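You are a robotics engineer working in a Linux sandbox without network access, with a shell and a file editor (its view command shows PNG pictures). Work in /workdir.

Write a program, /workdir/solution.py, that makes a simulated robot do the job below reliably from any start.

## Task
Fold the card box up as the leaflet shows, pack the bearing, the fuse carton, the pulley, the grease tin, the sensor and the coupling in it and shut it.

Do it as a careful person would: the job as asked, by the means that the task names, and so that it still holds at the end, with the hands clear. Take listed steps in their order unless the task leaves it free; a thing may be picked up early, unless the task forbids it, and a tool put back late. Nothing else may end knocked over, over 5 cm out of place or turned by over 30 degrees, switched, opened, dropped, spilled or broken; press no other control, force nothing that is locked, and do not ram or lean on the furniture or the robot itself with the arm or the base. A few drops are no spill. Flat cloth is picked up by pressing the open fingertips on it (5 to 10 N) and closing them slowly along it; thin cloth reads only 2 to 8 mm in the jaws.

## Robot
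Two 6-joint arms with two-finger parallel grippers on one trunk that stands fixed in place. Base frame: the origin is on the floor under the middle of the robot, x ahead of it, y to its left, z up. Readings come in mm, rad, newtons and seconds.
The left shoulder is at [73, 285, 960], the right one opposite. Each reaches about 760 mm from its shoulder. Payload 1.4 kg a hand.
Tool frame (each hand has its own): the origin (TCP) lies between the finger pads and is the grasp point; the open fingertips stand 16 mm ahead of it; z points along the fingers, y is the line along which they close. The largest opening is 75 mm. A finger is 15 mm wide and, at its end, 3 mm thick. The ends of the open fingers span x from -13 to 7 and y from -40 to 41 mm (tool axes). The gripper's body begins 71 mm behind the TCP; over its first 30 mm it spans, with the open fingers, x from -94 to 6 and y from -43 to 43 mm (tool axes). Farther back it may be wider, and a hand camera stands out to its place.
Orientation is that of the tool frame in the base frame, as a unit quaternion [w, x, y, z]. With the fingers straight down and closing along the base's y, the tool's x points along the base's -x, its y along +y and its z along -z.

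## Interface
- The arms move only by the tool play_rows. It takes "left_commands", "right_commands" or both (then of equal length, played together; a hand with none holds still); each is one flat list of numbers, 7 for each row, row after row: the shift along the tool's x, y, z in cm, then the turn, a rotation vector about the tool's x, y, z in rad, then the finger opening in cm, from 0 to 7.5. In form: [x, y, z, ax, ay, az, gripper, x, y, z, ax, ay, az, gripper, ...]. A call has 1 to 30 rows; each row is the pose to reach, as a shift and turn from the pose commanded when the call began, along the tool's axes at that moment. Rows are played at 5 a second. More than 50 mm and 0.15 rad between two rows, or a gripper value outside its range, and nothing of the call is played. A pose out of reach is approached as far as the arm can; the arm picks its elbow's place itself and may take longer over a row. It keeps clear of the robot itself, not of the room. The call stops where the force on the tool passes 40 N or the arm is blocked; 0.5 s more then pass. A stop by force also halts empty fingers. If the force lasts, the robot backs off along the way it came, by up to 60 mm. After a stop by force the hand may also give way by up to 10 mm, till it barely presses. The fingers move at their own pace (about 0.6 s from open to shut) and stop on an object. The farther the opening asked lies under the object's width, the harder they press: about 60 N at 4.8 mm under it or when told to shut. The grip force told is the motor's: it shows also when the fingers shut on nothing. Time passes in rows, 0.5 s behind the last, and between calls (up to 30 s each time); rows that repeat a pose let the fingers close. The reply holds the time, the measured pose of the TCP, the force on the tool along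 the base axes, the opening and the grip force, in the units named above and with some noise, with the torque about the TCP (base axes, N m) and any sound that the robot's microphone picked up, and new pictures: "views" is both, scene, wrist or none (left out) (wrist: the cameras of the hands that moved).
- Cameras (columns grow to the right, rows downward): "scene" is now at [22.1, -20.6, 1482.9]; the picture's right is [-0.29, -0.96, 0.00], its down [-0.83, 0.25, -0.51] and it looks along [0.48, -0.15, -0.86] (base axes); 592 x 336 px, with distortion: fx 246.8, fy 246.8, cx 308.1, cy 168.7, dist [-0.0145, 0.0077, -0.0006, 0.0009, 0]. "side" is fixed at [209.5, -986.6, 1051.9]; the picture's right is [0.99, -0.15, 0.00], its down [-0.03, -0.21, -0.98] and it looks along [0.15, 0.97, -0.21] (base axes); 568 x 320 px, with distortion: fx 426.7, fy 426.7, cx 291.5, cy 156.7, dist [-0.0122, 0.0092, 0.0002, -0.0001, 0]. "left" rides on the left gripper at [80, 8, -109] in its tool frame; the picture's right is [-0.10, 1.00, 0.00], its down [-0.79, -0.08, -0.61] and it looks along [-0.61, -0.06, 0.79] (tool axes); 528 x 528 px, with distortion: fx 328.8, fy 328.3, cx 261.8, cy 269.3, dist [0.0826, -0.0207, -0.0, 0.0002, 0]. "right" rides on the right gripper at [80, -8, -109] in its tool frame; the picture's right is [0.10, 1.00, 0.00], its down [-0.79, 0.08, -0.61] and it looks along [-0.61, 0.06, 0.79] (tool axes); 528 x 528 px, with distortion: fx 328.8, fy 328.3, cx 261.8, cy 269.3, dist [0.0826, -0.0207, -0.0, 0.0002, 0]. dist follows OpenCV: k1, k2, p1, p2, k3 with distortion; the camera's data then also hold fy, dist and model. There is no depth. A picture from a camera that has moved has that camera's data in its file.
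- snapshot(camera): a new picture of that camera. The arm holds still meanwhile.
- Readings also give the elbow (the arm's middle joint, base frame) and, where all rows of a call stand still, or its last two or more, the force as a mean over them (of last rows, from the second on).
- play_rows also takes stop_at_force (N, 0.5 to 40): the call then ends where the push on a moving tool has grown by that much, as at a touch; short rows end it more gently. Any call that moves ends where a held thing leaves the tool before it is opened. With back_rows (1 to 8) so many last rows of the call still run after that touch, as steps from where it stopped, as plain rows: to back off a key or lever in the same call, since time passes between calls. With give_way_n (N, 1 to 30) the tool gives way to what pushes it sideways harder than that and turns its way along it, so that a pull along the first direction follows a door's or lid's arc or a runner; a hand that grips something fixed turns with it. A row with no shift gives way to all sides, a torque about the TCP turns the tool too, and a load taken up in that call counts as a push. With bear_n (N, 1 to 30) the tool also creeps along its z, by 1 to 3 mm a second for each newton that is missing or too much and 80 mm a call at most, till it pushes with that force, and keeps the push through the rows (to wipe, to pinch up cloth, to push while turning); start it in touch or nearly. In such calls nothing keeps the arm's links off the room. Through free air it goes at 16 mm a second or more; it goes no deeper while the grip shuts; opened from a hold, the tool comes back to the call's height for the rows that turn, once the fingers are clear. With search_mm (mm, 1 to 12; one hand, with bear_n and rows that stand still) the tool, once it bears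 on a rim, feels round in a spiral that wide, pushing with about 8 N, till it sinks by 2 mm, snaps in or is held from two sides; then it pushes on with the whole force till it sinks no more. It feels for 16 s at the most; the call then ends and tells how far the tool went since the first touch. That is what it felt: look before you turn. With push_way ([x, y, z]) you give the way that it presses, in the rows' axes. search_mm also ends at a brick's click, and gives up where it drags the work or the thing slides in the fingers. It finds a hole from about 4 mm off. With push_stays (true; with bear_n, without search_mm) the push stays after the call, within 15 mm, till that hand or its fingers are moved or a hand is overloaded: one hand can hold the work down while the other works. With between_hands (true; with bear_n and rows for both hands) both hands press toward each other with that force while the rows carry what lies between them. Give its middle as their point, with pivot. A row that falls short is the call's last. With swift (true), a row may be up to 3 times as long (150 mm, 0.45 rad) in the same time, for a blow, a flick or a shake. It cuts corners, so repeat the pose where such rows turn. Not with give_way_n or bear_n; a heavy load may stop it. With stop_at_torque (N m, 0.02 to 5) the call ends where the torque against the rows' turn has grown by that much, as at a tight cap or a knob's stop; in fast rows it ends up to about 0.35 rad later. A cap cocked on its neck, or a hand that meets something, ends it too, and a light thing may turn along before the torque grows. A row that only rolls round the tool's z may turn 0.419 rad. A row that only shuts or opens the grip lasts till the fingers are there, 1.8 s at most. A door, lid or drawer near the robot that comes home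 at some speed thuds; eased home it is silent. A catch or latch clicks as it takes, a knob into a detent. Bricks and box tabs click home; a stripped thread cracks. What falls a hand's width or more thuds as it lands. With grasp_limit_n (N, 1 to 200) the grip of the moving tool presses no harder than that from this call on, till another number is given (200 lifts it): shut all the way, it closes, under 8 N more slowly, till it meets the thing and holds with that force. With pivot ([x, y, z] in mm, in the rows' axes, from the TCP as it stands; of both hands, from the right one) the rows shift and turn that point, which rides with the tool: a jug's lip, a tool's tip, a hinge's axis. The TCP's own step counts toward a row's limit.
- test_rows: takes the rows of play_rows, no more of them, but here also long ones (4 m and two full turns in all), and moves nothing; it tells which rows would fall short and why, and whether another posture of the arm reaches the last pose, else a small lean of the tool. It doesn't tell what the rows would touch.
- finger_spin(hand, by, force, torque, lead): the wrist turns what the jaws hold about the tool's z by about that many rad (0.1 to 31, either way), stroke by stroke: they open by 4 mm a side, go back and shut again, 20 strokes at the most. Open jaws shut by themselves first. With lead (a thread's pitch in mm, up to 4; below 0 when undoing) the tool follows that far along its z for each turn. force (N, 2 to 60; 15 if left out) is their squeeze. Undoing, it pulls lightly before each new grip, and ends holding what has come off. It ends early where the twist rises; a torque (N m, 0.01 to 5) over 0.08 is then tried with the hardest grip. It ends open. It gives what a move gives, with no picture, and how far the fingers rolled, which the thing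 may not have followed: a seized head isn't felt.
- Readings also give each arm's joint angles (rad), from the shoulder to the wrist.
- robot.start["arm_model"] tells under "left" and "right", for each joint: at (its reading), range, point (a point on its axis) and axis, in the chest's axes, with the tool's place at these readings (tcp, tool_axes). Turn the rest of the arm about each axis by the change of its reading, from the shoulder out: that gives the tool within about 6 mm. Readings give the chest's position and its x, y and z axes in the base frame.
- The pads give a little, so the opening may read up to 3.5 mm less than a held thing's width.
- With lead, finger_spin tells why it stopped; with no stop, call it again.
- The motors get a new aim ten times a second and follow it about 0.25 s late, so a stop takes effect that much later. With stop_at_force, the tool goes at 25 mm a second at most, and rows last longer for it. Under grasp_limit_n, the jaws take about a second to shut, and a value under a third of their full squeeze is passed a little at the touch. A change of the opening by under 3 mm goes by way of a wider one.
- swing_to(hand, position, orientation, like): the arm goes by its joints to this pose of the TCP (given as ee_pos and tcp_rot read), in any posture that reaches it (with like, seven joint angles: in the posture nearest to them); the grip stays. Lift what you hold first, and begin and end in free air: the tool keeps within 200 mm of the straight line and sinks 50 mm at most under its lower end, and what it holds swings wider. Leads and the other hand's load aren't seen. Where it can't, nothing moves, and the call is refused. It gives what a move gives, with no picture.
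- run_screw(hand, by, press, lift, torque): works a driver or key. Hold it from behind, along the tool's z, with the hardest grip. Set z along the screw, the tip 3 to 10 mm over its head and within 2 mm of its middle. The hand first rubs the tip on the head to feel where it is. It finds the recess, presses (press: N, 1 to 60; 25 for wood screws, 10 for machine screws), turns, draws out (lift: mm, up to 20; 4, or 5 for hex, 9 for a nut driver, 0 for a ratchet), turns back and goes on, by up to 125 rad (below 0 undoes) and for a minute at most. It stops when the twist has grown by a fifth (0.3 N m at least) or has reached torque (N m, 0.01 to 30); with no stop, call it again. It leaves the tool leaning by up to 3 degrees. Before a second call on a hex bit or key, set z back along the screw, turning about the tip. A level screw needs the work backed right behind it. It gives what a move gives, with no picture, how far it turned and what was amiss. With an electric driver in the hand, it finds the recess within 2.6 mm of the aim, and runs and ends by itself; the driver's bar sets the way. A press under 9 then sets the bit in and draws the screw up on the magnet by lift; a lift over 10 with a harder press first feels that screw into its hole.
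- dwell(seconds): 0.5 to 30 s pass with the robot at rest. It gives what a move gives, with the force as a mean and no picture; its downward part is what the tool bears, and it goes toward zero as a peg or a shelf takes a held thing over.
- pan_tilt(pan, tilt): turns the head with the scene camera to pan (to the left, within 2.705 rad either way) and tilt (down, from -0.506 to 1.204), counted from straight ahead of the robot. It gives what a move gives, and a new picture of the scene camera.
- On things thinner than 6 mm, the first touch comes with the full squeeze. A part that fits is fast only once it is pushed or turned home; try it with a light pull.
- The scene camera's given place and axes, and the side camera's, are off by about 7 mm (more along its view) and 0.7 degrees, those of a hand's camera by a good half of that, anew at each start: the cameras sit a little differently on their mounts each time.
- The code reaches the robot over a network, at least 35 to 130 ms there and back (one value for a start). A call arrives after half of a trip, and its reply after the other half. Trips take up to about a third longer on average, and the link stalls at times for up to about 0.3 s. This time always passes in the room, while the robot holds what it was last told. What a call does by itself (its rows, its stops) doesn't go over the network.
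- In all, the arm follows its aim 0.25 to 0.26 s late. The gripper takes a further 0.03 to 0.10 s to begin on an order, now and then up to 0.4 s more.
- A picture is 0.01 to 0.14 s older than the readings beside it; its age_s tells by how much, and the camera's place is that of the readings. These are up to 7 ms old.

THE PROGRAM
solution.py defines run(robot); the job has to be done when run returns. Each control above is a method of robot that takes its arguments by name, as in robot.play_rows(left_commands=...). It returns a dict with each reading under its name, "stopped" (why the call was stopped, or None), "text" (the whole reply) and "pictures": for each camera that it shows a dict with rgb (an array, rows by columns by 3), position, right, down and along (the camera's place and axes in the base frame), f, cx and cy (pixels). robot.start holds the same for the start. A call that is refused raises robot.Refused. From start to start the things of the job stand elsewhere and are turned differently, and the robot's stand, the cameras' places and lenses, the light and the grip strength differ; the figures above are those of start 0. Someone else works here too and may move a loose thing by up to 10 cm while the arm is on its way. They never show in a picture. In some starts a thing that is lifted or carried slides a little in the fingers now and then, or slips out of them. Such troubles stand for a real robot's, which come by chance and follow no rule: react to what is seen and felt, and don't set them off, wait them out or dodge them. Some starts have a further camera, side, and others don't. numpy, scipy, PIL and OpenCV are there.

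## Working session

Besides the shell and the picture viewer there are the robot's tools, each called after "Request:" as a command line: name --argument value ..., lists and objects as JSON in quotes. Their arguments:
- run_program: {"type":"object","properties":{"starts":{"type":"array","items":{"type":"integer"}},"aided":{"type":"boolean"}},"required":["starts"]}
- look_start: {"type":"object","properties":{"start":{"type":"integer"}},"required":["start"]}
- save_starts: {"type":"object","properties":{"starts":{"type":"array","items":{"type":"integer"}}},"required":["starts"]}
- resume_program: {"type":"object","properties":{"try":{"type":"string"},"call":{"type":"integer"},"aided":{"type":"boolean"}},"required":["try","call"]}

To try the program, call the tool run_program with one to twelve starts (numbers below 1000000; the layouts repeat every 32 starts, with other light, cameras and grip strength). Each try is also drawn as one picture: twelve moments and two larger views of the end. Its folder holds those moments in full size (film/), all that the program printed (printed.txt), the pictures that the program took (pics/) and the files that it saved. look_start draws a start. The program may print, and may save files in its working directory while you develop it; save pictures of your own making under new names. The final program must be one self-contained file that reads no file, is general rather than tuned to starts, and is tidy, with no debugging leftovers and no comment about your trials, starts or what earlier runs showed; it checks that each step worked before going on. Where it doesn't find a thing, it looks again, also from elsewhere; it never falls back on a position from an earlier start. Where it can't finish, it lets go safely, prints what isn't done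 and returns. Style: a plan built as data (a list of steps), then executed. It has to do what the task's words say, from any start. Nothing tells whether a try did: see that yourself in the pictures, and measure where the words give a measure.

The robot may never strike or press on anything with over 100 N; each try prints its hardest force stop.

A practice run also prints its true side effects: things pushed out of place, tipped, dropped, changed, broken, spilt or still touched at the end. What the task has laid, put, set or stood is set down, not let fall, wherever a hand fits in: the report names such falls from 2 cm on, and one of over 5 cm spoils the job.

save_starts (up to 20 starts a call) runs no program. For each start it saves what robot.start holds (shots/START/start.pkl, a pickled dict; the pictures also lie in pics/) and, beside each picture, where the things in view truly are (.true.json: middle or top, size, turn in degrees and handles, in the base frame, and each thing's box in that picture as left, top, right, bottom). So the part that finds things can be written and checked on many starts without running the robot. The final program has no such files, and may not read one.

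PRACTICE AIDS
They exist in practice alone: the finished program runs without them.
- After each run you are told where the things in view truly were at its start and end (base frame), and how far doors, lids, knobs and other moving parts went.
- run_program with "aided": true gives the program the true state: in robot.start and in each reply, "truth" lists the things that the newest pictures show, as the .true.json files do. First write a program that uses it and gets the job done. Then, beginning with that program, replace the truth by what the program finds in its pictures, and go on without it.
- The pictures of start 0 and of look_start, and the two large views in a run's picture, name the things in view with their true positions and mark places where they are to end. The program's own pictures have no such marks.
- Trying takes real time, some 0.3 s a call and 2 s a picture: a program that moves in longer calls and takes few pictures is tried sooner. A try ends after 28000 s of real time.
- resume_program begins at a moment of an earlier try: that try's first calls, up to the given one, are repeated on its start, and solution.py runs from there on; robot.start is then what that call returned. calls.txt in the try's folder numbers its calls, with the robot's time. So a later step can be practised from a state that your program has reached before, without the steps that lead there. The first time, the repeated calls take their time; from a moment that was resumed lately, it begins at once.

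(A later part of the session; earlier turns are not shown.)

```bash
cd /workdir; sed -n 400,751p src/i_fold.py
```

```text
        shank = (crease.at(end, radius, place) - way(end, 1).p) @ crease.way(end + 90) - extent(R, crease.way(end + 90))
        cost = abs(place) / 100 + .3 * (roll % 180 != 90) + shank / 8 + abs(lean - 35) / 40 + abs(swing) / 80
        self.begin(Stroke(cost, [entry._replace(p=entry.p + 40 * EZ), entry, *arc, way(end, 1), *leave], [fold], self.on_base(20)))
        self.work(entry, *arc)
        aimed = end - 7
        for _ in range(3):
            short = end - self.reached(fold, arc[-1].force)
            if short < 1.5:
                break
            aimed += min(short, 12)
            self.work(way(aimed, 1))
        self.cell.wait(8)
        self.note(f'reached {self.reached(fold, arc[-1].force):.1f}', way(aimed, 1))
        self.work(*leave)
        self.world.assume(**{fold: settled}, **dict.fromkeys(carried_by(fold)[1:], -14))

    def settle(self, way, axes=(1, 1, 1)):
        """Go to a waypoint, and make good what the arm falls short of it."""
        self.work(way)
        self.work(way._replace(p=way.p - np.clip(self.error(way), -8, 8) * axes))

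    def tip_forward(self, end=42):
        """Hold a side near its front end and tip the box forward, so that the table folds the front wall up."""
        (cost, pinch, touching), (_, upright, _) = (self.pinches(['side_r', 'side_l'], None, 18, (-42, -30, -15), upright) for upright in (False, True))
        pivot = vec(0, -76.5, 0)

        def way(angle, weight):
            return Way(pivot + (upright.p - pivot) @ rx(angle).T, rx(angle) @ upright.R, 0., -weight * EZ, None if angle else {}, 8)

        entry = [pinch._replace(p=pinch.p + height * EZ, grip=30., force=NO_FORCE, pace=12) for height in (65, 0)]
        over = [way(angle, 5) for angle in np.linspace(0, end, 6)]
        back = [way(end * .6, 2), way(end * .3, 2), way(0, 2)]
        leave = [back[-1]._replace(p=back[-1].p + height * EZ, grip=30., force=NO_FORCE, folds={'front': 26}, pace=12) for height in (0, 65)]
        self.begin(Stroke(cost, [*entry, *over, *leave], touching))
        self.work(*entry, *[pinch._replace(force=NO_FORCE)] * 3)
        self.note('pinched', pinch)
        self.work(*over[:3])
        self.note('tipping', over[2])
        self.work(*over[3:])
        self.cell.wait(6)
        self.note('tipped', over[-1])
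        self.work(*back, *leave)
        self.world.assume(front=.5 * end, top=0, inner=0)

    def curl(self, away=36, low=5, wait=10):
        """Raise the front wall by its flap, pinch the flap, and carry it back down so that the wall top is creased."""
        angles = self.world.angles()
        edge = Edge('front', angles, 101.2, (0, -15, 15), 45)
        crease, start = edge.crease, angles['front'] + angles['top'] / 2

        def pinch(angle, lean, grip, push, up=3., pace=9.):
            p = crease.at(angle, 49.2, edge.place) + col(up + 5 * abs(sin(edge.tilt))) * crease.way(90 - lean)
            return Way(p, edge.axes(lean), grip, push * crease.way(angle + 90), {'front': angle, 'top': 90 - lean - angle}, pace)

        entry = [edge.way(start, 9, height, NO_FORCE, 12) for height in (25, -10)]
        rise = edge.lift(start, 76, 5, 10)
        around, grasp = pinch(80, 8, 14., 2), pinch(82, 6, 0., 2)
        carry = [pinch(*row) for row in ((86, -12, 0., 2), (70, -20, 0., -2), (45, -away * .7, 0., -5), (22, -away * .9, 0., -7), (low, -away, 0., -8))]
        back = [pinch(25, -away * .9, 0., -3), pinch(38, -away * .7, 0., 0)]
        leave = [pinch(36, -20, 26., 0), pinch(36, -20, 26., 0, 70, 15)]
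        self.begin(Stroke(edge.cost, [*entry, *rise, around, *carry, *back, *leave], FRONT, self.on_base(20)))
        self.work(*entry)
        self.work(*rise)
        self.settle(around, EZ)
        self.note('around', around)
        self.shift[2] = self.cell.here(self.hand).p[2] - pick(around, self.choice).p[2]
        self.work(grasp, grasp)
        self.note('grasp', grasp)
        self.shift[2] = 0
        for w in carry:
            self.work(w)
            self.note('curl', w)
        self.cell.call('dwell', seconds=wait)
        for ways in back, leave:
            self.work(*ways)
            self.note('curl', ways[-1])
        self.world.assume(front=44, top=52, inner=0)

    def roll(self):
        """Push the flap over the ears and down with one finger, while the other finger backs the front wall."""
        angles = self.world.angles()
        edge = Edge('front', angles, 0, (0, -12, 12), 45)
        crease, start, bent = edge.crease, angles['front'], angles['top'] + angles['inner']

        def on_flap(front, total, radius):
            hinge = crease.at(front, 49.2, edge.place) + 6.8 * crease.way(front + min(total, 88))
            return hinge + radius * crease.way(front + total) - CARD / 2 * crease.way(front + total + 90)

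        def folds(front, total):
            return {'front': max(front, start), 'top': min(total, 88), 'inner': max(total - 88, 0)}

        def pushing(front, total, force):
            tip = on_flap(front, total, 30) - 3 * crease.way(front + total + 90) - 54 * crease.way(156)
            return edge.pad(tip, 24, 54., vec(0, *force), folds(front, total))

        def rolling(front, total, height, force):
            back = crease.at(front, height, edge.place) - CARD / 2 * crease.way(front + 90)
            _, y, z = (on_flap(front, total, 32) - back)[0]
            return edge.pad(back, np.degrees(np.arctan2(z, y)), np.hypot(y, z), vec(0, *force), folds(front, total), 6.)

        rise = [pushing(start - 8, bent, (0, 0)), pushing(start, bent, (0, 0)), pushing(62, bent + 5, (1, -.5)),
                pushing(76, bent + 12, (2, -1.5)), pushing(86, max(bent + 15, 66), (2, -4))]
        above = rise[0]._replace(p=rise[0].p + 50 * EZ, pace=15)
        def squeezing(lean, gap, grip, height=17, down=0.):
            p = crease.at(90, height, edge.place) + (gap - CARD) / 2 * EY
            return Way(p, edge.axes(lean), grip, vec(0, 2, -down), folds(90, 180), 6.)

        over = [rolling(*row) for row in ((88, 85, 35, (2, -6)), (89, 105, 29, (2, -8)), (89, 125, 24, (2, -7)), (90, 145, 20, (2, -4)))]
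        rock = [squeezing(-8, 24, 24.), squeezing(-22, 14, 24.), squeezing(0, 10, 24.), squeezing(0, 10, 24., 65)._replace(force=NO_FORCE, pace=15)]
        self.begin(Stroke(edge.cost, [above, *rise, *over, *rock], FRONT, self.on_base(18)))
        for w in (*rise, *over, rock[0]):
            self.work(w)
            self.note('roll', w)
            if self.error(w)[2] > 16:
                self.work(w._replace(force=NO_FORCE, p=w.p + 50 * EZ, grip=w.grip + 10))
                raise Trouble('the flap does not go down')
        self.cell.heard = ''
        for lean in (-8, -14, -20, -26, 0, -14, -22, -28):
            self.work(squeezing(lean, 14, 3., down=4))
            self.note(f"rock {lean}", rock[0])
            if 'click' in self.cell.heard:
                break
        self.work(*(way._replace(force=NO_FORCE) for way in (squeezing(lean, 14, 24.), *rock[2:])))
        self.world.assume(**ROLLED if 'click' in self.cell.heard else dict(front=55, top=70, inner=30))

    def raise_back(self, tip=13):
        """Tip the box by its front wall, pinch a wing with the other hand, and carry the lid up round the back crease."""
        crease, pivot = Crease('back', self.world.angles()), vec(0, -78, 0)
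        side, slope, swing, flip = grid((1, -1), (30, 38, 22), (0, 15, 30, 45), (1, -1))
        out = vec(side * cos(slope), 0, sin(slope))
        R = aim(-out * col(cos(swing)) - EY * col(sin(swing)), col(flip) * EY)
        p = vec(side * 88, 198, CARD / 2) + 15 * out

        def way(angle, share):
            Q = rx(angle)
            return Way(crease.origin + (p - crease.origin) @ Q.T, Q @ R, 0., share * moment('back') / 49 * crease.way(angle + 90), {'back': angle}, 14)

        def tipped(way):
            return way._replace(p=pivot + (way.p - pivot) @ rx(tip).T, R=rx(tip) @ way.R)

        entry = [tipped(Way(p + vec(side * beyond, 0, height), R, grip, NO_FORCE, {'back': 24}, 12))
                 for beyond, height, grip in ((45, 35, 50.), (45, -12, 50.), (0, -12, 50.), (0, -4, 0.), (0, -4, 0.))]
        arc = [way(*row) for row in ((26, .4), (42, .6), (58, .8), (74, .9), (88, 1.2))]
        back = [way(70, .4), way(53, 0)]
        leave = [back[-1]._replace(p=back[-1].p - beyond * back[-1].R[..., 2], grip=30.) for beyond in (0, 60)]
        self.begin(Stroke(abs(slope - 30) / 30 + abs(swing - 15) / 60, [*entry[:3], *arc, *leave], carried_by('back'), partial(self.pinches, ['front'])))
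        self.cell.move({self.holder: [tipped(self.holding)._replace(force=-2 * EZ)]})
        self.cell.move({self.hand: [pick(way, self.choice) for way in entry]})
        self.note('pinched', entry[-1])
        self.work(*arc[:3])
        self.note('rising', arc[2])
        self.work(*arc[3:])
        self.cell.wait(8)
        self.note('risen', arc[-1])
        self.work(*back, *leave)
        self.world.assume(back=40, lid=0)

    def twist(self, ear, end=148, radius=36):
        """Fold an ear: the fingers fork its top edge and the wrist turns it round its crease.

        The wrist cannot roll all the way with the ear; for the rest the fork is opened wider."""
        angles, side = self.world.angles(), PANELS[ear][0]
        start, settled, place = angles[ear], .59 * end, 121 if side == 'side_r' else -121
        flip, tilt, lean = grid((1, -1), (0, -12, 12, -24, 24), (0, -7, 7))

        def layout(first, lag):
            def way(angle, play=1.5, lift=0., wall=88., push=0., pace=12.):
                crease, facing = Crease(ear, {**angles, side: wall}), np.clip(angle, first, end - lag)
                up = crease.along * np.sign(crease.along[2])
                R = aim(-up, col(flip) * crease.way(facing)) @ rx(lean) @ ry(tilt)
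                return Way(crease.at(angle, radius, place) + lift * up, R, CARD + play + 26 * abs(sin(facing - angle)),
                           push * crease.way(angle + 90), {side: wall, ear: angle}, pace)

            entry = [way(start, 26, 50, angles[side], pace=15), way(start, 26, 0, angles[side])]
            arc = [way(a, push=moment(ear) / radius) for a in ((first + max(start, 0)) / 2, *np.linspace(max(first, start), end - lag, 6), end)]
            back = [way(a) for a in np.linspace(end - 18, settled, 3)]
            return entry + arc, back, [way(settled, 16), way(settled, 16, 50, pace=15)]

        layouts = [layout(*lags) for lags in ((24, 18), (42, 18), (12, 36), (50, 36))]
        arc, back, leave = layouts[self.begin(*(Stroke(np.square(tilt / 30) + abs(lean) / 14, arc + leave, [ear], self.on_base(12)) for arc, _, leave in layouts))]
        self.work(*arc)
        self.cell.wait(8)
        self.note('twisted', arc[-1])
        self.work(*back, *leave)
        self.world.assume(**{ear: settled})

    def wring(self, fold, end=161, radius=31, place=235):
        """Fold a wing of the raised lid: the fingers pinch it from above and the wrist turns it round its crease."""
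        angles = self.world.angles()
        crease, start, settled = Crease(fold, angles), angles[fold], .59 * end
        tilt, ahead = grid((20, 12, 4, 28), (20, 32, 44))

        def way(angle, grip, lead=0., lift=0., pace=12.):
            R = aim(-crease.along, -crease.way(angle + lead)) @ ry(tilt)
            return Way(crease.at(angle, radius, place + lift), R, grip, NO_FORCE, {fold: np.max(angle), 'tuck': -45 * (np.max(angle) > 125)}, pace)

        first = max(start, 44)
        lead = np.maximum(ahead - start, 0)
        entry = [way(start, 48., lead, 55, 15), way(start, 48., lead)]
        grasp = [way(start + lead / 2, 22., lead / 2), way(start + lead, 0.)]
        arc = [way(angle, 0.) for angle in np.linspace(first + 10, end, 7)]
        back = [way(angle, 0.) for angle in np.linspace(end - 18, settled, 3)]
        leave = [way(settled, 20.), way(settled, 20., 0, 55, 15)]
        self.begin(Stroke(abs(tilt - 20) / 30 + ahead / 100, [*entry, *arc, *leave], [fold, 'lid', 'tuck'], self.on_base(16)))
        self.work(*entry, *grasp)
        self.note('pinched', grasp[-1])
        self.work(*arc[:3])
        self.note('wringing', arc[2])
        self.work(*arc[3:])
        self.cell.wait(8)
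        self.note('wrung', arc[-1])
        self.work(*back, *leave)
        self.world.assume(**{fold: settled})

    def bend_tuck(self, end=118):
        """Pinch the tuck and turn it forward; the lid is lowered meanwhile, which spares the wrist."""
        angles = self.world.angles()
        place, flip, tilt = grid((0, -20, 20), (1, -1), (0, -15, 15, -30, 30))
        slope = angles['back'] + angles['lid']

        def way(tuck, grip, lowered=0., ahead=0., lift=0., pace=12.):
            folds = {'back': angles['back'] - lowered * .55, 'lid': angles['lid'] - lowered * .45, 'tuck': tuck}
            crease = Crease('tuck', {**angles, **folds})
            R = aim(-crease.way(tuck + ahead), col(flip) * EX) @ ry(tilt)
            return Way(crease.at(tuck, 14 + lift + 5 * abs(sin(tilt)), place), R, grip, NO_FORCE, folds, pace)

        start, lowered, settled = angles['tuck'], max(slope - 28, 0), .59 * end
        ahead = max(30 - start, 0)
        entry = [way(start, 60., 0, ahead, 70, 15), way(start, 60., 0, ahead)]
        grasp = [way(start + ahead / 2, 25., 0, ahead / 2), way(start + ahead, 0.)]
        arc = [way(start + ahead + t * (end - start - ahead), 0., t * lowered) for t in np.linspace(0, 1, 6)]
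        back = [way(settled + 20, 0., lowered / 2), way(settled, 0., -8)]
        leave = [way(settled, 26.), way(settled, 26., 0, 0, 60, 15)]
        self.begin(Stroke(np.square(tilt / 30) + abs(place) / 100, [*entry, *arc, *back, *leave], ['tuck', 'lid'], self.on_base(14)))
        self.work(*entry, *grasp, grasp[-1])
        self.note('pinched', grasp[-1])
        self.work(*arc)
        self.cell.wait(6)
        self.note('bent', arc[-1])
        self.work(*back, *leave)
        self.world.assume(tuck=settled)

    def shut(self, squeeze=112):
        """Straddle the lid's edge: one finger pushes the lid over, the other bends the tuck in behind the front wall."""
        angles = self.world.angles()
        place, flip, tilt, swing = grid((0, -20, 20), (1, -1), (0, -12, 12, -24, 24, -34, 34), (0, -20, 20))

        def way(rear, lean, grip, force, folds, pace=12.):
            """The waypoint with the rear pad's tip at a point, and the wrist leaning toward the front."""
            p = rear - grip / 2 * vec(0, cos(lean), sin(lean)) + vec(place, 0, 4 * abs(sin(tilt)))
            return Way(p, rx(lean) @ rz(swing) @ aim(-EZ, col(flip) * EX) @ ry(tilt), grip, force, folds, pace)

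        def hooked(back, lid, force):
            folds = {'back': back, 'lid': lid}
            corner = Crease('lid', folds).at(lid, 144.3, 0)
            return way(corner + vec(0, 2, -30), 0, 75., -force * EY, folds)

        def on_lid(lid, radius):
            crease = Crease('lid', {'back': 90})
            return crease.at(lid, radius, 0) - CARD / 2 * crease.way(lid + 90), crease.way(lid + 90)

        def pressing(lid, lean, force, off=0., pace=10.):
            rear, ahead = on_lid(lid, np.interp(lid, (20, 56, 80, 86), (112, 102, 102, 112)))
            return way(rear - off * ahead, lean, 75., force * ahead, {'back': 90, 'lid': lid}, pace)

        def guiding(lid, tuck, lean, force):
            folds = {'back': 90, 'lid': lid, 'tuck': tuck}
            (rear, ahead), crease = on_lid(lid, 102), Crease('tuck', folds)
            face = -crease.way(tuck + 90)
            grip = ((crease.origin - rear) @ face + CARD / 2) / (vec(0, -cos(lean), -sin(lean)) @ face)
            return way(rear, lean, grip, force * ahead + (tuck - angles['tuck']) / 12 * EY, folds, 6.)

        start, bent = angles['back'], angles['lid']
        first = hooked(start, bent, 0)
        entry = [first._replace(p=first.p + vec(0, 18, height), pace=15) for height in (85, 0)]
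        rise = [hooked(start + t * (90 - start), bent + t * 8, 1.3 * t) for t in np.linspace(0, 1, 5)]
        over = [pressing(lid, lean, 1.8) for lid, lean in ((22, 0), (34, 0), (46, 3), (56, 7)) if lid > min(bent + 8, 50)]
        guide = [pressing(64, 10, 1.8), guiding(64, 92, 10, 1.8), guiding(64, squeeze, 10, 1.8), guiding(72, squeeze, 14, 1.8), guiding(78, squeeze - 4, 16, 2)]
        down = [pressing(80, 4, 2, 0, 6), pressing(86, 4, 4, 0, 5), pressing(91, 4, 5, 0, 5)]
        leave = [pressing(90, 4, 0), pressing(90, 4, 0, 15, 6), pressing(90, 4, 0, 60)]
        held = [*entry, *rise, *over, *guide]
        self.begin(Stroke(np.square(tilt / 30) + abs(place) / 100 + abs(swing) / 30, [*held, *down, *leave], ['lid', 'tuck', *FRONT], self.corners, len(held)))
        self.work(*entry, *rise, *over)
        self.note('over', over[-1])
        for w in guide:
            self.work(w)
            self.note('guide', w)
        self.let_go()
        for w in down:
            self.work(w)
            self.note('down', w)
        self.cell.wait(12)
        self.note('pressed', down[-1])
        for w in leave:
            self.work(w)
            self.note('leave', w)
        self.world.assume(back=88, lid=91, tuck=88, wing_r=90, wing_l=90, ear_br=90, ear_bl=90)

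    def carry(self, poses, walls):
        """Slide the box over the table through poses (x, y, turn), holding it by a wall."""
        Rb, tb = self.world.box()
        (cost, pinch, touching), (_, upright, _) = (self.pinches(walls, upright=upright) for upright in (False, True))
        pinch = pinch._replace(force=NO_FORCE)
        slide = []
        for *place, yaw in poses:
            Q, t = Rb.T @ rz(yaw), (vec(*place, tb[2]) - tb) @ Rb
            slide.append(Way(upright.p @ Q.T + t + EZ, Q @ upright.R, 0., NO_FORCE, None, 16))
        entry = [pinch._replace(p=pinch.p + height * EZ, grip=30., pace=12) for height in (55, 0)]
        for count in range(len(slide), 0, -max(len(slide) // 5, 1)):
            leave = [slide[count - 1]._replace(p=slide[count - 1].p + height * EZ, grip=30.) for height in (0, 55)]
            price, *chosen = self.choose(Stroke(cost, [*entry, *slide[:count], *leave], touching))
            if np.isfinite(price):
                break
        else:
            raise Trouble('no hand can slide the box')
        self.engage(*chosen, entry[0])
        self.work(*entry, pinch, pinch)
        self.note('pinched', pinch)
        self.work(*slide[:count], slide[count - 1])
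        self.note('slid', slide[count - 1])
        self.work(*leave)
        self.world.pose = poses[count - 1]

    def straighten(self, side):
        """Set a side upright that has sagged outward."""
        self.carry([self.world.pose], [side])
        self.world.assume(**{side: 85})

    def drag(self, poses):
        """Slide the box over the table through poses (x, y, turn), with the open fingertips pressed on its base."""
        Rb, tb = self.world.box()
        x, y, tilt, roll = grid((0, -25, 25), (0, -25, 25), (0, -15, 15, -30, 30), range(0, 360, 20))
        R = rz(roll) @ DOWN @ ry(tilt)
        press = Way(vec(x, y, CARD + extent(R, -EZ)), R, 66., -13 * EZ, pace=3)
        slide, last = [], np.zeros(3)
        for *place, yaw in poses:
            Q, t = Rb.T @ rz(yaw), (vec(*place, tb[2]) - tb) @ Rb
            slide.append(Way(press.p @ Q.T + t, Q @ R, 66., press.force + 4.8 * (t - last) / (np.linalg.norm(t - last) + 1), None, 14))
            last = t
        above = press._replace(p=press.p + 60 * EZ, force=NO_FORCE, pace=15)
        free = slide[-1]._replace(force=NO_FORCE)
        price, *chosen = self.choose(Stroke(np.hypot(x, y) / 100 + abs(tilt) / 60, [above, press, *slide], ['base']))
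        if not np.isfinite(price):
            raise Trouble('no hand can slide the blank')
        self.engage(*chosen, above)
        self.work(above._replace(p=press.p + 6 * EZ), press._replace(force=NO_FORCE), press._replace(force=-2 * EZ), press, *slide, free._replace(force=press.force))
        self.note('slid', free)
        self.work(free, free._replace(p=free.p + 4 * EZ, force=EZ), free._replace(p=free.p + 60 * EZ))
        self.world.pose = poses[-1]

    def note(self, *what):
        pass
```

```bash
cd /workdir; cat src/j_pack.py src/c_shape.py src/b_box.py
```

```text
# ---------------------------------------------------------------------------------------------
# Packing
# ---------------------------------------------------------------------------------------------
GRASP_HEIGHT = 5.   # of the fingertips over what the part stands on
Grasp = namedtuple('Grasp', 'hand side tilt')


def raised(way, height, grip, pace=14.):
    return way._replace(p=way.p + height * EZ, grip=grip, pace=pace)


class Packer:
    def __init__(self, cell, lookout, folder):
        self.cell, self.world, self.lookout, self.folder = cell, cell.world, lookout, folder
        self.drawn = np.zeros(3)    # how far the tray has been drawn from its place

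    def others(self, name):
        """Spheres of all the other parts, in the base frame."""
        return np.vstack([NOTHING, *(placed(part_balls(other), seen.foot, rz(seen.yaw)) for other, seen in self.cell.parts().items() if other != name)])

    def best(self, name, grasp, feet, yaws, cost, play):
        """The roomiest of many poses of a part (base frame) for a grasp with some play in the fingers: its price and waypoint."""
        cell, arm, others = self.cell, self.cell.arms[grasp.hand], self.others(name)
        R = rz(yaws + grasp.side) @ DOWN @ ry(grasp.tilt)
        tip = feet + (GRASP_HEIGHT + 5 * abs(sin(grasp.tilt))) * EZ + R[..., 2] * [7, 7, 0]
        way = Way(*cell.to_box(tip, R), min(PARTS[name][grasp.side % 180 == 0] + play, 75), pace=14)
        q, _, strain = cell.solve(grasp.hand, [way, raised(way, 30, 0), raised(way, 65, 0)])
        good = np.flatnonzero(np.isfinite(strain))
        good = good[np.argsort(cost[good] + strain[good])[:150]]
        if not len(good):
            return np.inf, None
        balls, part = arm.body(q[:, good], way.grip), placed(part_balls(name), feet[good], rz(yaws[good]))
        room = np.min([gap(balls[0], others), gap(part, others) + 4, cell.room(balls, 2 * len(FINGER)).min(0), cell.card_room(balls, {}, ['base']).min(0)], 0)
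        total = np.where(room > -1, cost[good] + strain[good] + np.square(np.maximum(10 - room, 0) / 6), np.inf)
        return total.min(), pick(way, good[total.argmin()])

    def slots(self, name, anywhere=False):
        """Poses for a part in the box (base frame), and what each costs."""
        part = PARTS[name]
        x, y = (range(-60, 61, 10), range(-40, 51, 10)) if anywhere else (part.slot[0] + vec(0, -4, 4), part.slot[1] + vec(0, -5, 5))
        x, y, yaw = grid(x, y, range(0, 360, 15 if part.length == part.width else 90 if anywhere else 10))
        half = np.abs(rim(part.length, part.width) @ inv(rz(yaw))).max(1)
        fits = (abs(x) + half[:, 0] < 82) & (y + half[:, 1] < 68) & (y - half[:, 1] > -55)
        cost = np.hypot(x - part.slot[0], y - part.slot[1]) / 20 + 2 * abs(sin(yaw)) * (part.length != part.width)
        return self.cell.to_base(vec(x, y, CARD)[fits], rz(0))[0], yaw[fits] + self.world.pose[2], cost[fits]

    def distance(self, hand, feet):
        return np.linalg.norm((feet - self.world.kin[hand].foot)[..., :2], axis=-1)

    def spare_places(self, name, hand):
        """Poses for a part on the tray or the table, within easy reach of a hand."""
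        x, y, yaw = grid(range(320, 521, 25), range(-420, 150, 25), range(0, 360, 30))
        feet, tray = np.array([self.lookout.set_down(foot) for foot in vec(x, y, 0)]), self.cell.blocks['tray']
        balls = placed(part_balls(name), feet, rz(yaw))
        inside = -np.max(balls[..., :3] @ tray[:-1, :3].T - tray[:-1, 3], (1, 2))
        free = ((inside > 30) | (prism_gap(balls, tray) > 20)) & (gap(balls, self.others(name)) > 22) & (self.card_gap(balls) > 45)
        return feet[free], yaw[free], np.maximum(self.distance(hand, feet[free]) - 440, 0) / 80 + (inside[free] < 0) / 2

    def card_gap(self, balls):
        Rb, tb = self.world.box()
        return card_gap(placed(balls, -tb @ Rb, Rb.T), self.world.angles())

    def plan(self, name, seen, places):
        """The best grasp to take a part from where it lies to one of some poses: price, grasp and the two waypoints."""
        disc = PARTS[name].length == PARTS[name].width
        turns, best = seen.yaw + np.arange(0, 360, 10 if disc else 360), (np.inf,)
        for tilt, hand, side in product((0, -10, 10, -20, 20, -28, -35, -42), HANDS[::-1], (0,) if disc else (0, 180, 90, 270)):
            grasp, price = Grasp(hand, side, tilt), abs(tilt) / 30 + (side % 180) / 120
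            if price + .2 < best[0]:
                first, take = self.best(name, grasp, seen.foot + 0 * col(turns), turns, 0 * turns, 30)
                if price + first < best[0]:
                    second, put = self.best(name, grasp, *places, 7)
                    best = min(best, (price + first + second, grasp, take, put), key=lambda plan: plan[0])
        return best

    def effort(self, hand):
        """How hard it is for a hand to fill the empty slots, where the box lies."""
        far = sum(self.distance(hand, seen.foot) > 600 for seen in self.cell.lying.values())
        return 1 + .5 * far + max(min(self.best(name, Grasp(hand, 0, tilt), *self.slots(name), 7)[0] + abs(tilt) / 30 for tilt in (0, -20))
                                  for name in PARTS if name not in self.cell.packed)

    def pack(self, name):
        """Take a part to its slot; one that lies too far off for that is first set down nearer."""
        cell = self.cell
        if name not in cell.lying:
            self.lookout.search(name)
        _, hand = self.folder.station(lambda: min((self.effort(hand), hand) for hand in HANDS), 3.2)
        seen = cell.lying.pop(name)
        others = [partial(self.spare_places, name, hand), partial(self.slots, name, True)][::1 if self.distance(hand, seen.foot) > 500 else -1]
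        for _ in range(3):
            plans = (self.plan(name, seen, places()) for places in (partial(self.slots, name), *others))
            _, grasp, take, put = next((plan for plan in plans if plan[0] < 4), (0, None, None, None))
            if not grasp:
                cell.lying[name] = seen
                return self.draw_tray()
            cell.park(OTHER[grasp.hand])
            cell.reach(grasp.hand, raised(take, 50, take.grip))
            planned, seen = seen, self.lookout.sight(grasp.hand, name, seen)
            if np.linalg.norm(seen.foot - planned.foot) < 8 and abs(sin(seen.yaw - planned.yaw)) < .2:
                twist = rz((seen.yaw - planned.yaw + 90) % 180 - 90)
                take = take._replace(p=take.p + (seen.foot - planned.foot) @ self.world.box()[0], R=twist @ take.R)
                return self.transfer(name, grasp.hand, take, put)
        raise Moved(f'the {name} does not lie still')

    def draw_tray(self):
        """Slide the tray so that its farthest parts come within reach."""
        cell, tray = self.cell, self.lookout.tray
        shifts = vec(*grid(range(-130, 1, 10), range(-90, 91, 15)), 0)
        feet = np.array([seen.foot for seen in cell.lying.values()]) + shifts[:, None]
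        cost = np.linalg.norm(shifts, axis=1) + 3 * np.maximum(np.min([self.distance(hand, feet) for hand in HANDS], 0).max(1) - 570, 0)
        corners = tray.foot + rim(*TRAY_SIZE) @ rz(tray.yaw).T + TRAY_RIM / 2 * EZ
        outline = np.vstack(np.linspace(corners, np.roll(corners, 1, 0), 14))
        for share in (.3, .6, 1):
            cost[self.card_gap(placed(np.c_[outline, 0 * outline[:, 0]], share * shifts, np.eye(3))) < 15] = np.inf
        if np.linalg.norm(shifts[cost.argmin()]) < 15 or np.isinf(cost.min()):
            raise Trouble('no hand can take it')
        cell.blocks.setdefault("tray's place", cell.blocks['tray'])
        self.slide_tray(shifts[cost.argmin()])

    def put_tray_back(self):
        self.slide_tray(-self.drawn)

    def slide_tray(self, shift):
        """Pinch the middle of one of the tray's rims and slide the tray over the table."""
        cell, tray, (Rb, _) = self.cell, self.lookout.tray, self.world.box()
        edge, flip, tilt = grid(range(4), (1, -1), (0, -15, 15, -28, 28))
        out = rz(tray.yaw + 90 * edge) @ EX
        p = tray.foot + out * col(TRAY_SIZE[edge.astype(int) % 2] / 2 - 2) + col(TRAY_FLOOR + 5 * abs(sin(tilt))) * EZ
        pinch = Way(*cell.to_box(p, aim(-EZ, col(flip) * np.cross(EZ, out)) @ ry(tilt)), 0., -2 * EZ, pace=8)
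        slid = pinch._replace(p=pinch.p + shift @ Rb)
        options = []
        for hand in HANDS:
            q, _, strain = cell.solve(hand, [raised(way, height, 36.) for way in (pinch, slid) for height in (0, 50)])
            balls = cell.arms[hand].body(q, 36.)
            free = np.minimum(cell.room(balls, 2 * len(FINGER)), cell.card_room(balls)).min(0) > 6
            price = np.where(free, strain + abs(tilt) / 30 - 2 * abs(out @ unit(shift)), np.inf)
            options.append((price.min(), hand, price.argmin()))
        price, hand, i = min(options)
        if np.isinf(price):
            raise NoWay('no hand can slide the tray')
        pinch, slid, arm = pick(pinch, i), pick(slid, i), cell.arms[hand]
        cell.park(OTHER[hand])
        cell.reach(hand, raised(pinch, 50, 36.))
        cell.settle(hand)
        cell.move({hand: [raised(pinch, 10, 36.)._replace(force=NO_FORCE), raised(pinch, 0, 36., 3), *[pinch] * 3]})
        before, held = arm.pose[0], arm.width > 1
        self.note('rim', hand, pinch)
        if held:
            pull = slid._replace(force=slid.force + 3 * unit(shift) @ Rb)
            cell.move({hand: [pinch._replace(force=pull.force), pull]})
            cell.move({hand: [pull._replace(p=pull.p + (shift - arm.pose[0] + before) @ Rb * [1, 1, 0])]})
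            self.note('tray', hand, slid)
        moved, here = (arm.pose[0] - before) * [held, held, 0], Way(*cell.at(hand), 0.)
        self.drawn = self.drawn + moved
        self.lookout.tray = tray._replace(foot=tray.foot + moved)
        cell.lying.update({name: seen._replace(foot=seen.foot + moved) for name, seen in cell.lying.items()})
        cell.move({hand: [here, *[raised(here, 2, 30.)] * 2, raised(here, 55, 30.)]})

    def transfer(self, name, hand, take, put):
        cell, arm = self.cell, self.cell.arms[hand]

        def check(moment):
            if arm.width < 12:
                raise Trouble(f'the {name} {moment}')

        cell.move({hand: [raised(take, 50, take.grip), raised(take, 14, take.grip)]})
        cell.settle(hand)
        cell.move({hand: [raised(take, 0, take.grip, 5)]})
        cell.move({hand: [raised(take, 0, 0.)] * 5}, grasp_limit_n=30)
        self.note('took', hand, take)
        check('was missed')
        cell.load = hand
        cell.move({hand: [raised(take, 8, 0., 5), raised(take, 40, 0.)]})
        check('slipped out as it was lifted')
        cell.travel(hand, cell.joints(hand, raised(put, 65, 0.)), 0., part_balls(name))
        check('slipped out on the way')
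        into_box = (abs(put.p[:2]) < 90).all()
        if into_box:
            self.lookout.glance(hand)
        cell.move({hand: [raised(put, 65, 0.), raised(put, 14, 0.)]})
        cell.settle(hand)
        cell.move({hand: [raised(put, -4, 0., 4)] * 2})
        self.note('put', hand, put)
        cell.load = None
        opened = max(put.grip, arm.width + 8)
        cell.move({hand: [*[raised(put, -2, opened)] * 2, raised(put, 25, opened, 8), raised(put, 65, opened), raised(put, 90, 75.)]}, grasp_limit_n=200)
        foot = cell.to_base(put.p - put.R[:, 2] * [7, 7, 0], put.R)[0]
        self.lookout.record(name, self.lookout.sight(hand, name, Sighting(0, self.lookout.set_down(foot), 0)))

    def note(self, *what):
        pass


# ---------------------------------------------------------------------------------------------
# The robot's shape, as spheres (x, y, z, radius)
# ---------------------------------------------------------------------------------------------
def _finger():
    """One finger, a flat fin; y counts outward from its pad."""
    balls = []
    for height, reach, thick in ((1.5, 3, 3), (7, 10, 4), (14, 17, 5), (22, 26, 6.5), (31, 36, 8.5),
                                 (42, 48, 12), (54, 70, 16), (67, 86, 22)):
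        for x in np.linspace(6.5 - thick / 2, -reach, 2 + int(reach / max(thick, 9))):
            balls.append((x, thick / 2, TIP[2] - height, thick / 2))
    return np.array(balls)


FINGER = _finger()
PALM = np.array([(x, y, -81, 15) for x in (-82, -57, -32, -7) for y in (-31, -10, 10, 31)]
                + [(-44, 0, z, 31) for z in (-100, -125, -150, -175)] + [(-84, 0, -95, 18)]
                + [(x, 0, -109, 9) for x in (0, 20, 40, 60)] + [(84, 0, -113, 22)], float)
PLATE = (vec(-100, -460, 838), vec(172, 460, 895))   # the slab that the arms stand on
NOTHING = vec(0, 0, -1e4, 1)


def placed(balls, p, R):
    """Spheres moved by one pose, or by each of many."""
    centres = balls[..., :3] @ inv(R) + p[..., None, :]
    return np.concatenate([centres, np.broadcast_to(balls[..., 3:], (*centres.shape[:-1], 1))], -1)


def fingers(width):
    finger = FINGER + [0, width / 2, 0, 0]
    return np.vstack([finger, finger * [1, -1, 1, 1]])


def body(kin, q, width):
    """Spheres of a whole arm: the fingers first, then the rest of the hand, the wrist and the links."""
    p, R, points, axes = kin.chain(q)
    _, shoulder, elbow, knuckle, wrist, _ = np.moveaxis(points, -2, 0)
    out = kin.side * axes[..., 4, :]
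    arm = [(wrist, 38), (wrist + 42 * out, 37), (wrist + 78 * out, 37), (knuckle, 46), (elbow, 62)]
    arm += [(knuckle + (elbow - knuckle) * t, 44) for t in (.15, .3, .45, .6, .8)]
    arm += [(elbow + (shoulder - elbow) * t, 46) for t in (.25, .5, .75, 1)]
    arm = np.stack([vec(*np.moveaxis(centre, -1, 0), radius) for centre, radius in arm], -2)
    return np.concatenate([placed(np.vstack([fingers(width), PALM]), p, R), arm], -2)


def thinned(balls):
    """One flat list of spheres, without those that nearly repeat another."""
    balls = balls.reshape(-1, 4)
    cells = np.round(balls / vec(*[np.maximum(balls[:, 3] / 3, 6)] * 3, 3))
    return balls[np.unique(cells, axis=0, return_index=True)[1]]


def gap(balls, others):
    """Least distance of a set of spheres, or of each of many sets, from a list of others."""
    flat = balls.reshape(-1, 4)
    return ((cdist(flat[:, :3], others[:, :3]) - others[:, 3]).min(1) - flat[:, 3]).reshape(balls.shape[:-1]).min(-1)


def plate_gap(arm):
    """Least distance of an arm's spheres from the slab; its upper arm stands on it."""
    return (block_gaps(arm[..., :-4, :3], *PLATE) - arm[..., :-4, 3]).min(-1)


# ---------------------------------------------------------------------------------------------
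# The card box. Box frame: origin on the table under the middle of the base, x to the box's
# right, y toward its lid, z up. Outlines are those of the flat blank (mm, anticlockwise).
# ---------------------------------------------------------------------------------------------
CARD = 3.0
TABLE = 740.0


def mirrored(outline):
    return [(-x, y) for x, y in outline[::-1]]


def symmetric(half):
    return half + mirrored(half)


SIDE = [(91.5, -73), (140.7, -73), (140.7, 73), (91.5, 73)]
FRONT_EAR = [(95, -73), (95, -133), (129, -133), (138.5, -112), (138.5, -73)]
BACK_EAR = [(95.5, 73), (138.5, 73), (138.5, 112), (130, 131), (95.5, 131)]
WING = [(88, 132), (95, 133.5), (105, 139), (118, 158), (128, 178), (128, 247), (88, 264.4)]
# name: (parent, point on the crease, axis that the fold turns about, outline)
PANELS = {
    'base': (None, None, None, symmetric([(91.5, -76.5), (91.5, 76.5)])),
    'side_r': ('base', (91.5, 0), -EY, SIDE),
    'side_l': ('base', (-91.5, 0), EY, mirrored(SIDE)),
    'ear_fr': ('side_r', (0, -73), -EX, FRONT_EAR),
    'ear_fl': ('side_l', (0, -73), -EX, mirrored(FRONT_EAR)),
    'ear_br': ('side_r', (0, 73), EX, BACK_EAR),
    'ear_bl': ('side_l', (0, 73), EX, mirrored(BACK_EAR)),
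    'front': ('base', (0, -76.5), -EX, symmetric([(93, -125.7), (93, -76.5)])),
    'top': ('front', (0, -125.7), -EX, symmetric([(89.5, -132.5), (89.5, -125.7)])),
    'inner': ('top', (0, -132.5), -EX, symmetric([(86.5, -177.7), (89.3, -132.5)])),
    'back': ('base', (0, 76.5), EX, symmetric([(92, 76.5), (92, 125.7)])),
    'lid': ('back', (0, 125.7), EX, symmetric([(88, 125.7), (88, 270)])),
    'wing_r': ('lid', (88, 0), -EY, WING),
    'wing_l': ('lid', (-88, 0), EY, mirrored(WING)),
    'tuck': ('lid', (0, 270), EX, symmetric([(82.5, 270), (71, 312)])),
}
NAMES = list(PANELS)
FOLDS = NAMES[1:]
TABS = [(35, -181), (65, -181)]
ROLLED = dict(side_r=90, side_l=90, ear_fr=90, ear_fl=90, front=90, top=84, inner=96)    # the folds that the tabs lock


def panel_poses(angles):
    """(R, t) of every panel in the box frame, for fold angles in degrees (0 where not given)."""
    poses = {'base': (np.eye(3), np.zeros(3))}
    for name in FOLDS:
        parent, point, axis, _ = PANELS[name]
        R, t = poses[parent]
        Q, c = turn(axis * np.radians(angles.get(name, 0.0))), vec(*point, CARD / 2)
        poses[name] = (R @ Q, t + R @ (c - Q @ c))
    return poses


def on_panel(name, angles, x, y, z=CARD / 2):
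    """Where the point (x, y, z) of the flat blank lies once it is folded."""
    R, t = panel_poses(angles)[name]
    return R @ vec(x, y, z) + t


def carried_by(fold):
    """The panels that move when this crease is folded."""
    names = [fold]
    for name in FOLDS:
        if PANELS[name][0] in names:
            names.append(name)
    return names


BOUNDS = np.array([[[*np.min(o, 0), 0], [*np.max(o, 0), CARD]] for *_, o in PANELS.values()])


def block_gaps(centres, low, high):
    """Distance of points from a block; below 0 inside it."""
    d = np.maximum(low - centres, centres - high)
    return np.sqrt(np.square(np.maximum(d, 0)).sum(-1)) + np.minimum(d.max(-1), 0)


def card_gap(balls, angles, touching=(), fingers=0):
    """Least distance of spheres (box frame) from the card; the first few may touch the panels named."""
    least = np.full(balls.shape[:-2], np.inf)
    for bounds, (name, (R, t)) in zip(BOUNDS, panel_poses(angles).items()):
        part = balls[..., fingers if name in touching else 0:, :]
        least = np.minimum(least, (block_gaps((part[..., :3] - t) @ R, *bounds) - part[..., 3]).min(-1))
    return least


class Crease:
    """One crease in the box frame, as the folds before it have placed it."""

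    def __init__(self, fold, angles):
        parent, point, axis, outline = PANELS[fold]
        R, t = panel_poses(angles)[parent]
        self.origin, self.axis, self.up = R @ vec(*point, CARD / 2) + t, R @ axis, R[:, 2]
        self.out = np.cross(self.up, self.axis)
        self.along = R @ np.abs(axis)

    def way(self, angle):
        """The direction in which the panel stands from its crease at that angle."""
        return self.out * col(cos(angle)) + self.up * col(sin(angle))

    def at(self, angle, radius, place):
        return self.origin + col(radius) * self.way(angle) + col(place) * self.along

    def angle(self, p):
        return np.degrees(np.arctan2((p - self.origin) @ self.up, (p - self.origin) @ self.out))
```

```bash
cd /workdir; ls runs/075_start32 | grep -v "^p[0-9]\|state_" ; ls runs/075_start32/film; for s in 32 39 41 45; do echo == $s; tail -22 runs/075_start$s/log.txt | grep -v "settle\|glance" | cut -c1-220; done
```

```text
calls.txt
film
film.png
log.txt
pics
printed.txt
solution.py
00_0s.png
01_64s.png
02_178s.png
03_328s.png
04_535s.png
05_683s.png
06_942s.png
07_1170s.png
08_1327s.png
09_1425s.png
10_1544s.png
11_1623s.png
== 32
SURVEY 629 t 1552 cpu 194 [383 90 -33] [4.4 4.3 0. ] ear_br:86 ear_bl:82(85) back:38 wing_r:96 wing_l:88(94) tuck:68(68) lying 0 packed 6
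== shut the lid
  station [383 90 -33]2.2 1 0.8s
> 629 left p [-20 209 180] z [21 0 -98] x [-98 0 -21] hold [74 -72 56] [-68 25 -69] [-55 46 70] -15
  636 over at [-20 -48 103] err [0 -3 -2] felt [0 0 0] w 74.8 hold [-1 3 -1] tuck:68 lid:57 wing_r:95 box [378 86 741 -33 0]
  637 guide at [-21 -54 87] err [-1 -3 -4] felt [-1 0 1] w 74.9 hold [-1 3 -1] tuck:68 wing_r:95 lid:66 box [378 86 741 -33 0]
  638 guide at [-21 -42 88] err [-1 -1 -5] felt [-1 1 1] w 53.4 hold [-2 2 -2] tuck:77 lid:72 wing_r:95 box [378 86 741 -33 0]
  639 guide at [-21 -36 88] err [-1 -1 -5] felt [-1 3 1] w 42.4 hold [-1 2 -1] tuck:96 lid:72 wing_r:95 box [379 86 741 -33 0]
  640 guide at [-21 -40 78] err [-1 0 -1] felt [0 2 0] w 42.5 hold [-1 1 -2] tuck:96 lid:77 wing_r:94 box [379 86 741 -33 0]
  641 guide at [-21 -43 67] err [-1 0 -2] felt [0 2 -1] w 42.4 hold [-2 1 -2] tuck:94 lid:82 wing_r:94 box [379 86 741 -33 0]
  643 down at [-24 -55 64] err [-4 6 -4] felt [0 -1 -1] w 75.0 tuck:93 lid:83 wing_l:93 box [379 86 741 -33 0]
  644 down at [-26 -66 51] err [-6 6 -7] felt [0 -1 0] w 75.0 tuck:89 lid:90 wing_l:93 box [378 86 741 -33 0]
  645 down at [-26 -67 42] err [-6 6 -6] felt [0 -1 -3] w 75.0 tuck:86 lid:94 wing_l:93 box [378 86 741 -33 0]
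  646 pressed at [-26 -67 42] err [-6 6 -6] felt [0 -1 -3] w 75.0 tuck:86 lid:94 wing_l:93 box [378 86 741 -33 0]
  647 leave at [-25 -67 45] err [-5 5 -5] felt [0 -1 2] w 75.0 tuck:85 lid:94 wing_l:93 box [378 86 741 -33 0]
  648 leave at [-21 -68 62] err [-1 5 -4] felt [0 -1 2] w 75.0 tuck:85 lid:94 box [378 86 741 -33 0]
  649 leave at [-21 -68 107] err [-1 5 -4] felt [0 -1 2] w 75.0 tuck:85 wing_r:94 box [378 86 741 -33 0]
SURVEY 658 t 1623 cpu 199 [381 89 -33] [ 3.4  3.3 -0. ] ear_br:90 ear_bl:90(89) back:88(88) lid:88(94) wing_r:90(94) wing_l:90(93) tuck:75(85) lying 0 packed 6
== 39
SURVEY 677 t 1716 cpu 231 [412 154 21] [8.8 5.4 0.2] ear_br:86(88) ear_bl:83(85) back:38(37) wing_r:93(94) wing_l:95(94) tuck:69(70) lying 0 packed 6
== shut the lid
  station [412 154 21]2.4 1 0.8s
> 677 left p [0 210 177] z [0 0 -100] x [-100 0 0] hold [-76 -71 54] [55 46 -69] [-57 81 9] -15
  687 over at [-4 -42 96] err [-4 2 -8] felt [1 -1 4] w 75.0 hold [-4 1 -4] tuck:70 lid:59 wing_l:94 box [403 149 741 21 0]
  688 guide at [-4 -49 80] err [-4 3 -10] felt [1 -1 4] w 75.0 hold [-4 0 -4] tuck:70 lid:68 wing_l:94 box [403 149 741 21 0]
  689 guide at [-2 -36 78] err [-2 5 -14] felt [1 0 5] w 52.6 hold [-4 1 -5] tuck:88 lid:76 wing_l:94 box [403 149 741 21 0]
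  690 guide at [-1 -31 83] err [-1 4 -10] felt [1 2 3] w 42.9 hold [-5 2 -5] tuck:108 lid:75 wing_l:94 box [403 149 741 21 0]
  691 guide at [-2 -35 71] err [-2 5 -8] felt [0 2 3] w 42.9 hold [-5 2 -5] tuck:107 lid:80 wing_l:93 box [403 149 741 21 0]
  692 guide at [-2 -38 59] err [-2 6 -8] felt [0 1 4] w 42.9 hold [-5 2 -5] tuck:105 lid:85 wing_l:92 box [403 149 741 21 0]
  694 down at [-4 -43 55] err [-4 18 -12] felt [0 -2 2] w 74.6 lid:87 tuck:91 wing_l:92 box [407 135 741 19 0]
  695 down at [-4 -50 54] err [-4 22 -3] felt [0 -3 -2] w 74.4 lid:87 tuck:91 wing_l:92 box [410 128 741 20 0]
  696 down at [-4 -50 54] err [-4 23 6] felt [0 -2 -7] w 74.4 lid:87 tuck:91 wing_l:92 box [410 128 741 20 0]
  697 pressed at [-4 -51 53] err [-4 22 6] felt [0 -2 -7] w 74.4 lid:87 tuck:91 wing_l:92 box [410 128 741 20 0]
  698 leave at [-5 -52 54] err [-5 21 5] felt [0 -3 -1] w 74.8 lid:87 tuck:91 wing_l:92 box [409 126 741 19 0]
  699 leave at [-3 -63 61] err [-3 10 -4] felt [0 -1 1] w 74.8 tuck:91 lid:87 wing_l:92 box [411 123 741 20 0]
  700 leave at [0 -65 96] err [0 8 -13] felt [0 -1 3] w 74.8 tuck:91 lid:87 wing_l:92 box [411 123 741 20 0]
SURVEY 709 t 1792 cpu 236 [420 127 20] [ 9.   3.6 -0.1] ear_br:90(90) ear_bl:90(89) back:89(87) lid:85(87) wing_r:90 wing_l:90(92) tuck:112(91) lying 0 packed 6
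== 41
SURVEY 599 t 1444 cpu 191 [382 87 -32] [ 9.4  2.8 -0. ] ear_br:86 ear_bl:85(87) back:40 wing_r:95 wing_l:82(89) tuck:68(69) lying 0 packed 6
== shut the lid
  station [382 87 -32]2.2 1 0.8s
> 599 left p [-20 205 184] z [21 0 -98] x [-98 0 -21] hold [74 -72 56] [-68 25 -69] [-55 46 70] -15
  608 over at [-20 -48 106] err [0 -4 1] felt [0 0 -3] w 74.7 hold [-9 -4 -5] tuck:69 lid:57 wing_r:95 box [373 84 741 -32 0]
  609 guide at [-20 -56 91] err [0 -4 0] felt [0 0 -1] w 74.7 hold [-9 -4 -4] tuck:69 lid:65 wing_r:95 box [373 84 741 -32 0]
  610 guide at [-20 -43 91] err [0 -2 -2] felt [0 2 -1] w 53.4 hold [-9 -4 -5] tuck:76 lid:71 wing_r:95 box [373 84 741 -32 0]
  611 guide at [-21 -30 92] err [-1 6 -1] felt [0 2 0] w 42.4 hold [-6 -29 -51] tuck:85 lid:72 wing_l:89 box [378 94 741 -32 0]
  612 guide at [-24 -29 79] err [-4 11 0] felt [0 1 0] w 42.4 hold [-5 -29 -51] tuck:84 lid:78 wing_l:89 box [380 99 741 -34 0]
  613 guide at [-24 -31 78] err [-4 13 9] felt [1 1 -5] w 42.8 hold [-5 -29 -51] tuck:84 lid:78 wing_l:89 box [380 99 741 -34 0]
  615 down at [-24 -55 65] err [-4 6 -3] felt [0 -1 -1] w 75.0 tuck:62 lid:81 wing_l:89 box [380 99 741 -33 0]
  616 down at [-24 -57 57] err [-4 15 -1] felt [0 -3 -3] w 75.0 tuck:43 lid:85 wing_l:89 box [380 99 741 -33 0]
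  617 down at [-24 -57 53] err [-4 16 5] felt [1 -2 -8] w 75.0 tuck:30 lid:86 wing_l:89 box [380 99 741 -33 0]
  618 pressed at [-25 -57 52] err [-5 15 4] felt [1 -2 -8] w 75.0 tuck:23 lid:87 wing_l:89 box [380 99 741 -33 0]
  619 leave at [-24 -57 53] err [-4 16 2] felt [0 -3 -2] w 75.0 tuck:23 lid:87 wing_l:89 box [380 99 741 -33 0]
  620 leave at [-22 -63 65] err [-2 9 -1] felt [0 -1 1] w 75.0 tuck:42 lid:83 wing_r:94 box [380 99 741 -33 0]
  621 leave at [-20 -66 109] err [0 7 -2] felt [0 -1 1] w 75.0 tuck:47 wing_r:94 lid:75 box [380 99 741 -33 0]
SURVEY 630 t 1518 cpu 198 [387 102 -33] [ 7.1  3.2 -0.3] ear_br:105(89) ear_bl:89(87) back:90 lid:87(50) wing_r:90(94) wing_l:90(89) tuck:-38(49) lying 0 packed 6
== 45
  609 over at [5 -39 108] err [5 6 3] felt [-1 -2 -2] w 75.0 hold [-5 4 -2] tuck:65 ear_fl:90 lid:52 top:83 wing_l:94 side_l:89 inner:96 front:90 box [393 52 741 15 0]
  610 guide at [3 -45 99] err [3 7 7] felt [-1 -2 -6] w 75.0 hold [-5 4 -2] tuck:65 ear_fl:90 lid:57 top:83 wing_l:94 side_l:89 inner:96 front:89 box [393 52 741 15 0]
   lag left [9 -26 -27] 39 0.15 [-15 36 7 -127 -124 -4] [1 0 2] 2
   lag right [-37 -46 -55] 81 0.29 [-17 75 35 158 114 -30] [0 -1 0] 2
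   !! 611 ['stopped in row 2 (left hand): the held thing left the tool; the commanded pose is now the measured one']
  612 guide at [7 -26 97] err [7 14 4] felt [-1 -1 -5] w 51.0 hold [-4 3 -3] tuck:119 ear_fl:90 lid:58 top:83 wing_l:94 side_l:89 inner:96 front:89 box [393 52 741 15 0]
  613 guide at [6 -20 98] err [6 15 4] felt [-1 1 -4] w 43.3 hold [-4 3 -3] tuck:127 ear_fl:90 lid:65 top:83 wing_l:94 side_l:89 inner:96 front:89 box [393 52 741 15 0]
   lag left [-8 4 -27] 28 0.13 [19 156 -154 124 34 -2] [3 -3 1] 3
   lag right [-37 -50 -58] 85 0.31 [-15 69 37 171 146 -38] [-1 0 0] 3
   !! 614 ['stopped in row 2 (left hand): the held thing left the tool; the commanded pose is now the measured one']
  615 guide at [6 -21 86] err [6 20 7] felt [-1 1 -5] w 42.8 hold [-4 2 -3] tuck:132 ear_fl:90 lid:71 top:83 wing_l:93 inner:96 side_l:89 front:89 box [392 52 741 15 0]
  616 guide at [5 -25 78] err [5 18 10] felt [-1 1 -5] w 44.4 hold [-4 2 -3] tuck:130 ear_fl:90 lid:74 top:83 inner:96 front:89 wing_l:93 side_l:89 box [392 52 741 15 0]
  618 down at [1 -46 63] err [1 15 -5] felt [0 -2 -4] w 74.8 tuck:97 top:84 lid:80 inner:96 front:89 ear_fl:90 ear_fr:90 wing_l:93 box [390 49 741 11 0]
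  619 down at [-1 -54 49] err [-1 18 -9] felt [0 -2 -2] w 74.8 top:84 tuck:91 inner:96 front:89 lid:90 ear_fl:90 ear_fr:90 wing_r:94 box [390 49 741 11 0]
  620 down at [0 -54 44] err [0 18 -5] felt [0 -2 -5] w 74.8 top:84 inner:96 tuck:88 front:90 lid:92 ear_fl:90 ear_fr:90 wing_r:94 box [390 49 741 11 0]
  621 pressed at [-1 -55 44] err [-1 18 -5] felt [0 -2 -5] w 74.9 top:84 inner:96 tuck:88 front:90 lid:92 ear_fl:90 ear_fr:90 wing_r:94 box [390 49 741 11 0]
  622 leave at [1 -57 47] err [1 16 -4] felt [0 -2 -1] w 74.8 top:84 tuck:87 inner:96 front:90 lid:93 ear_fr:90 ear_fl:90 wing_r:94 box [390 49 741 11 0]
  623 leave at [4 -62 62] err [4 11 -4] felt [-1 -1 0] w 74.8 top:84 tuck:87 inner:96 front:90 ear_fl:90 lid:93 ear_fr:90 wing_l:93 box [390 49 741 11 0]
  624 leave at [4 -62 105] err [4 10 -5] felt [0 -2 0] w 74.8 ear_fl:90 top:84 tuck:87 inner:96 front:90 lid:93 wing_l:93 ear_fr:90 box [390 49 741 11 0]
   !! 625 ['left hand out of reach, approached as far as the arm can: row 14 (row 14: joint 4 at its end (1 is at the shoulder); short by 19.0 mm and 0.035 rad)']
FAILED a pose was out of reach
```

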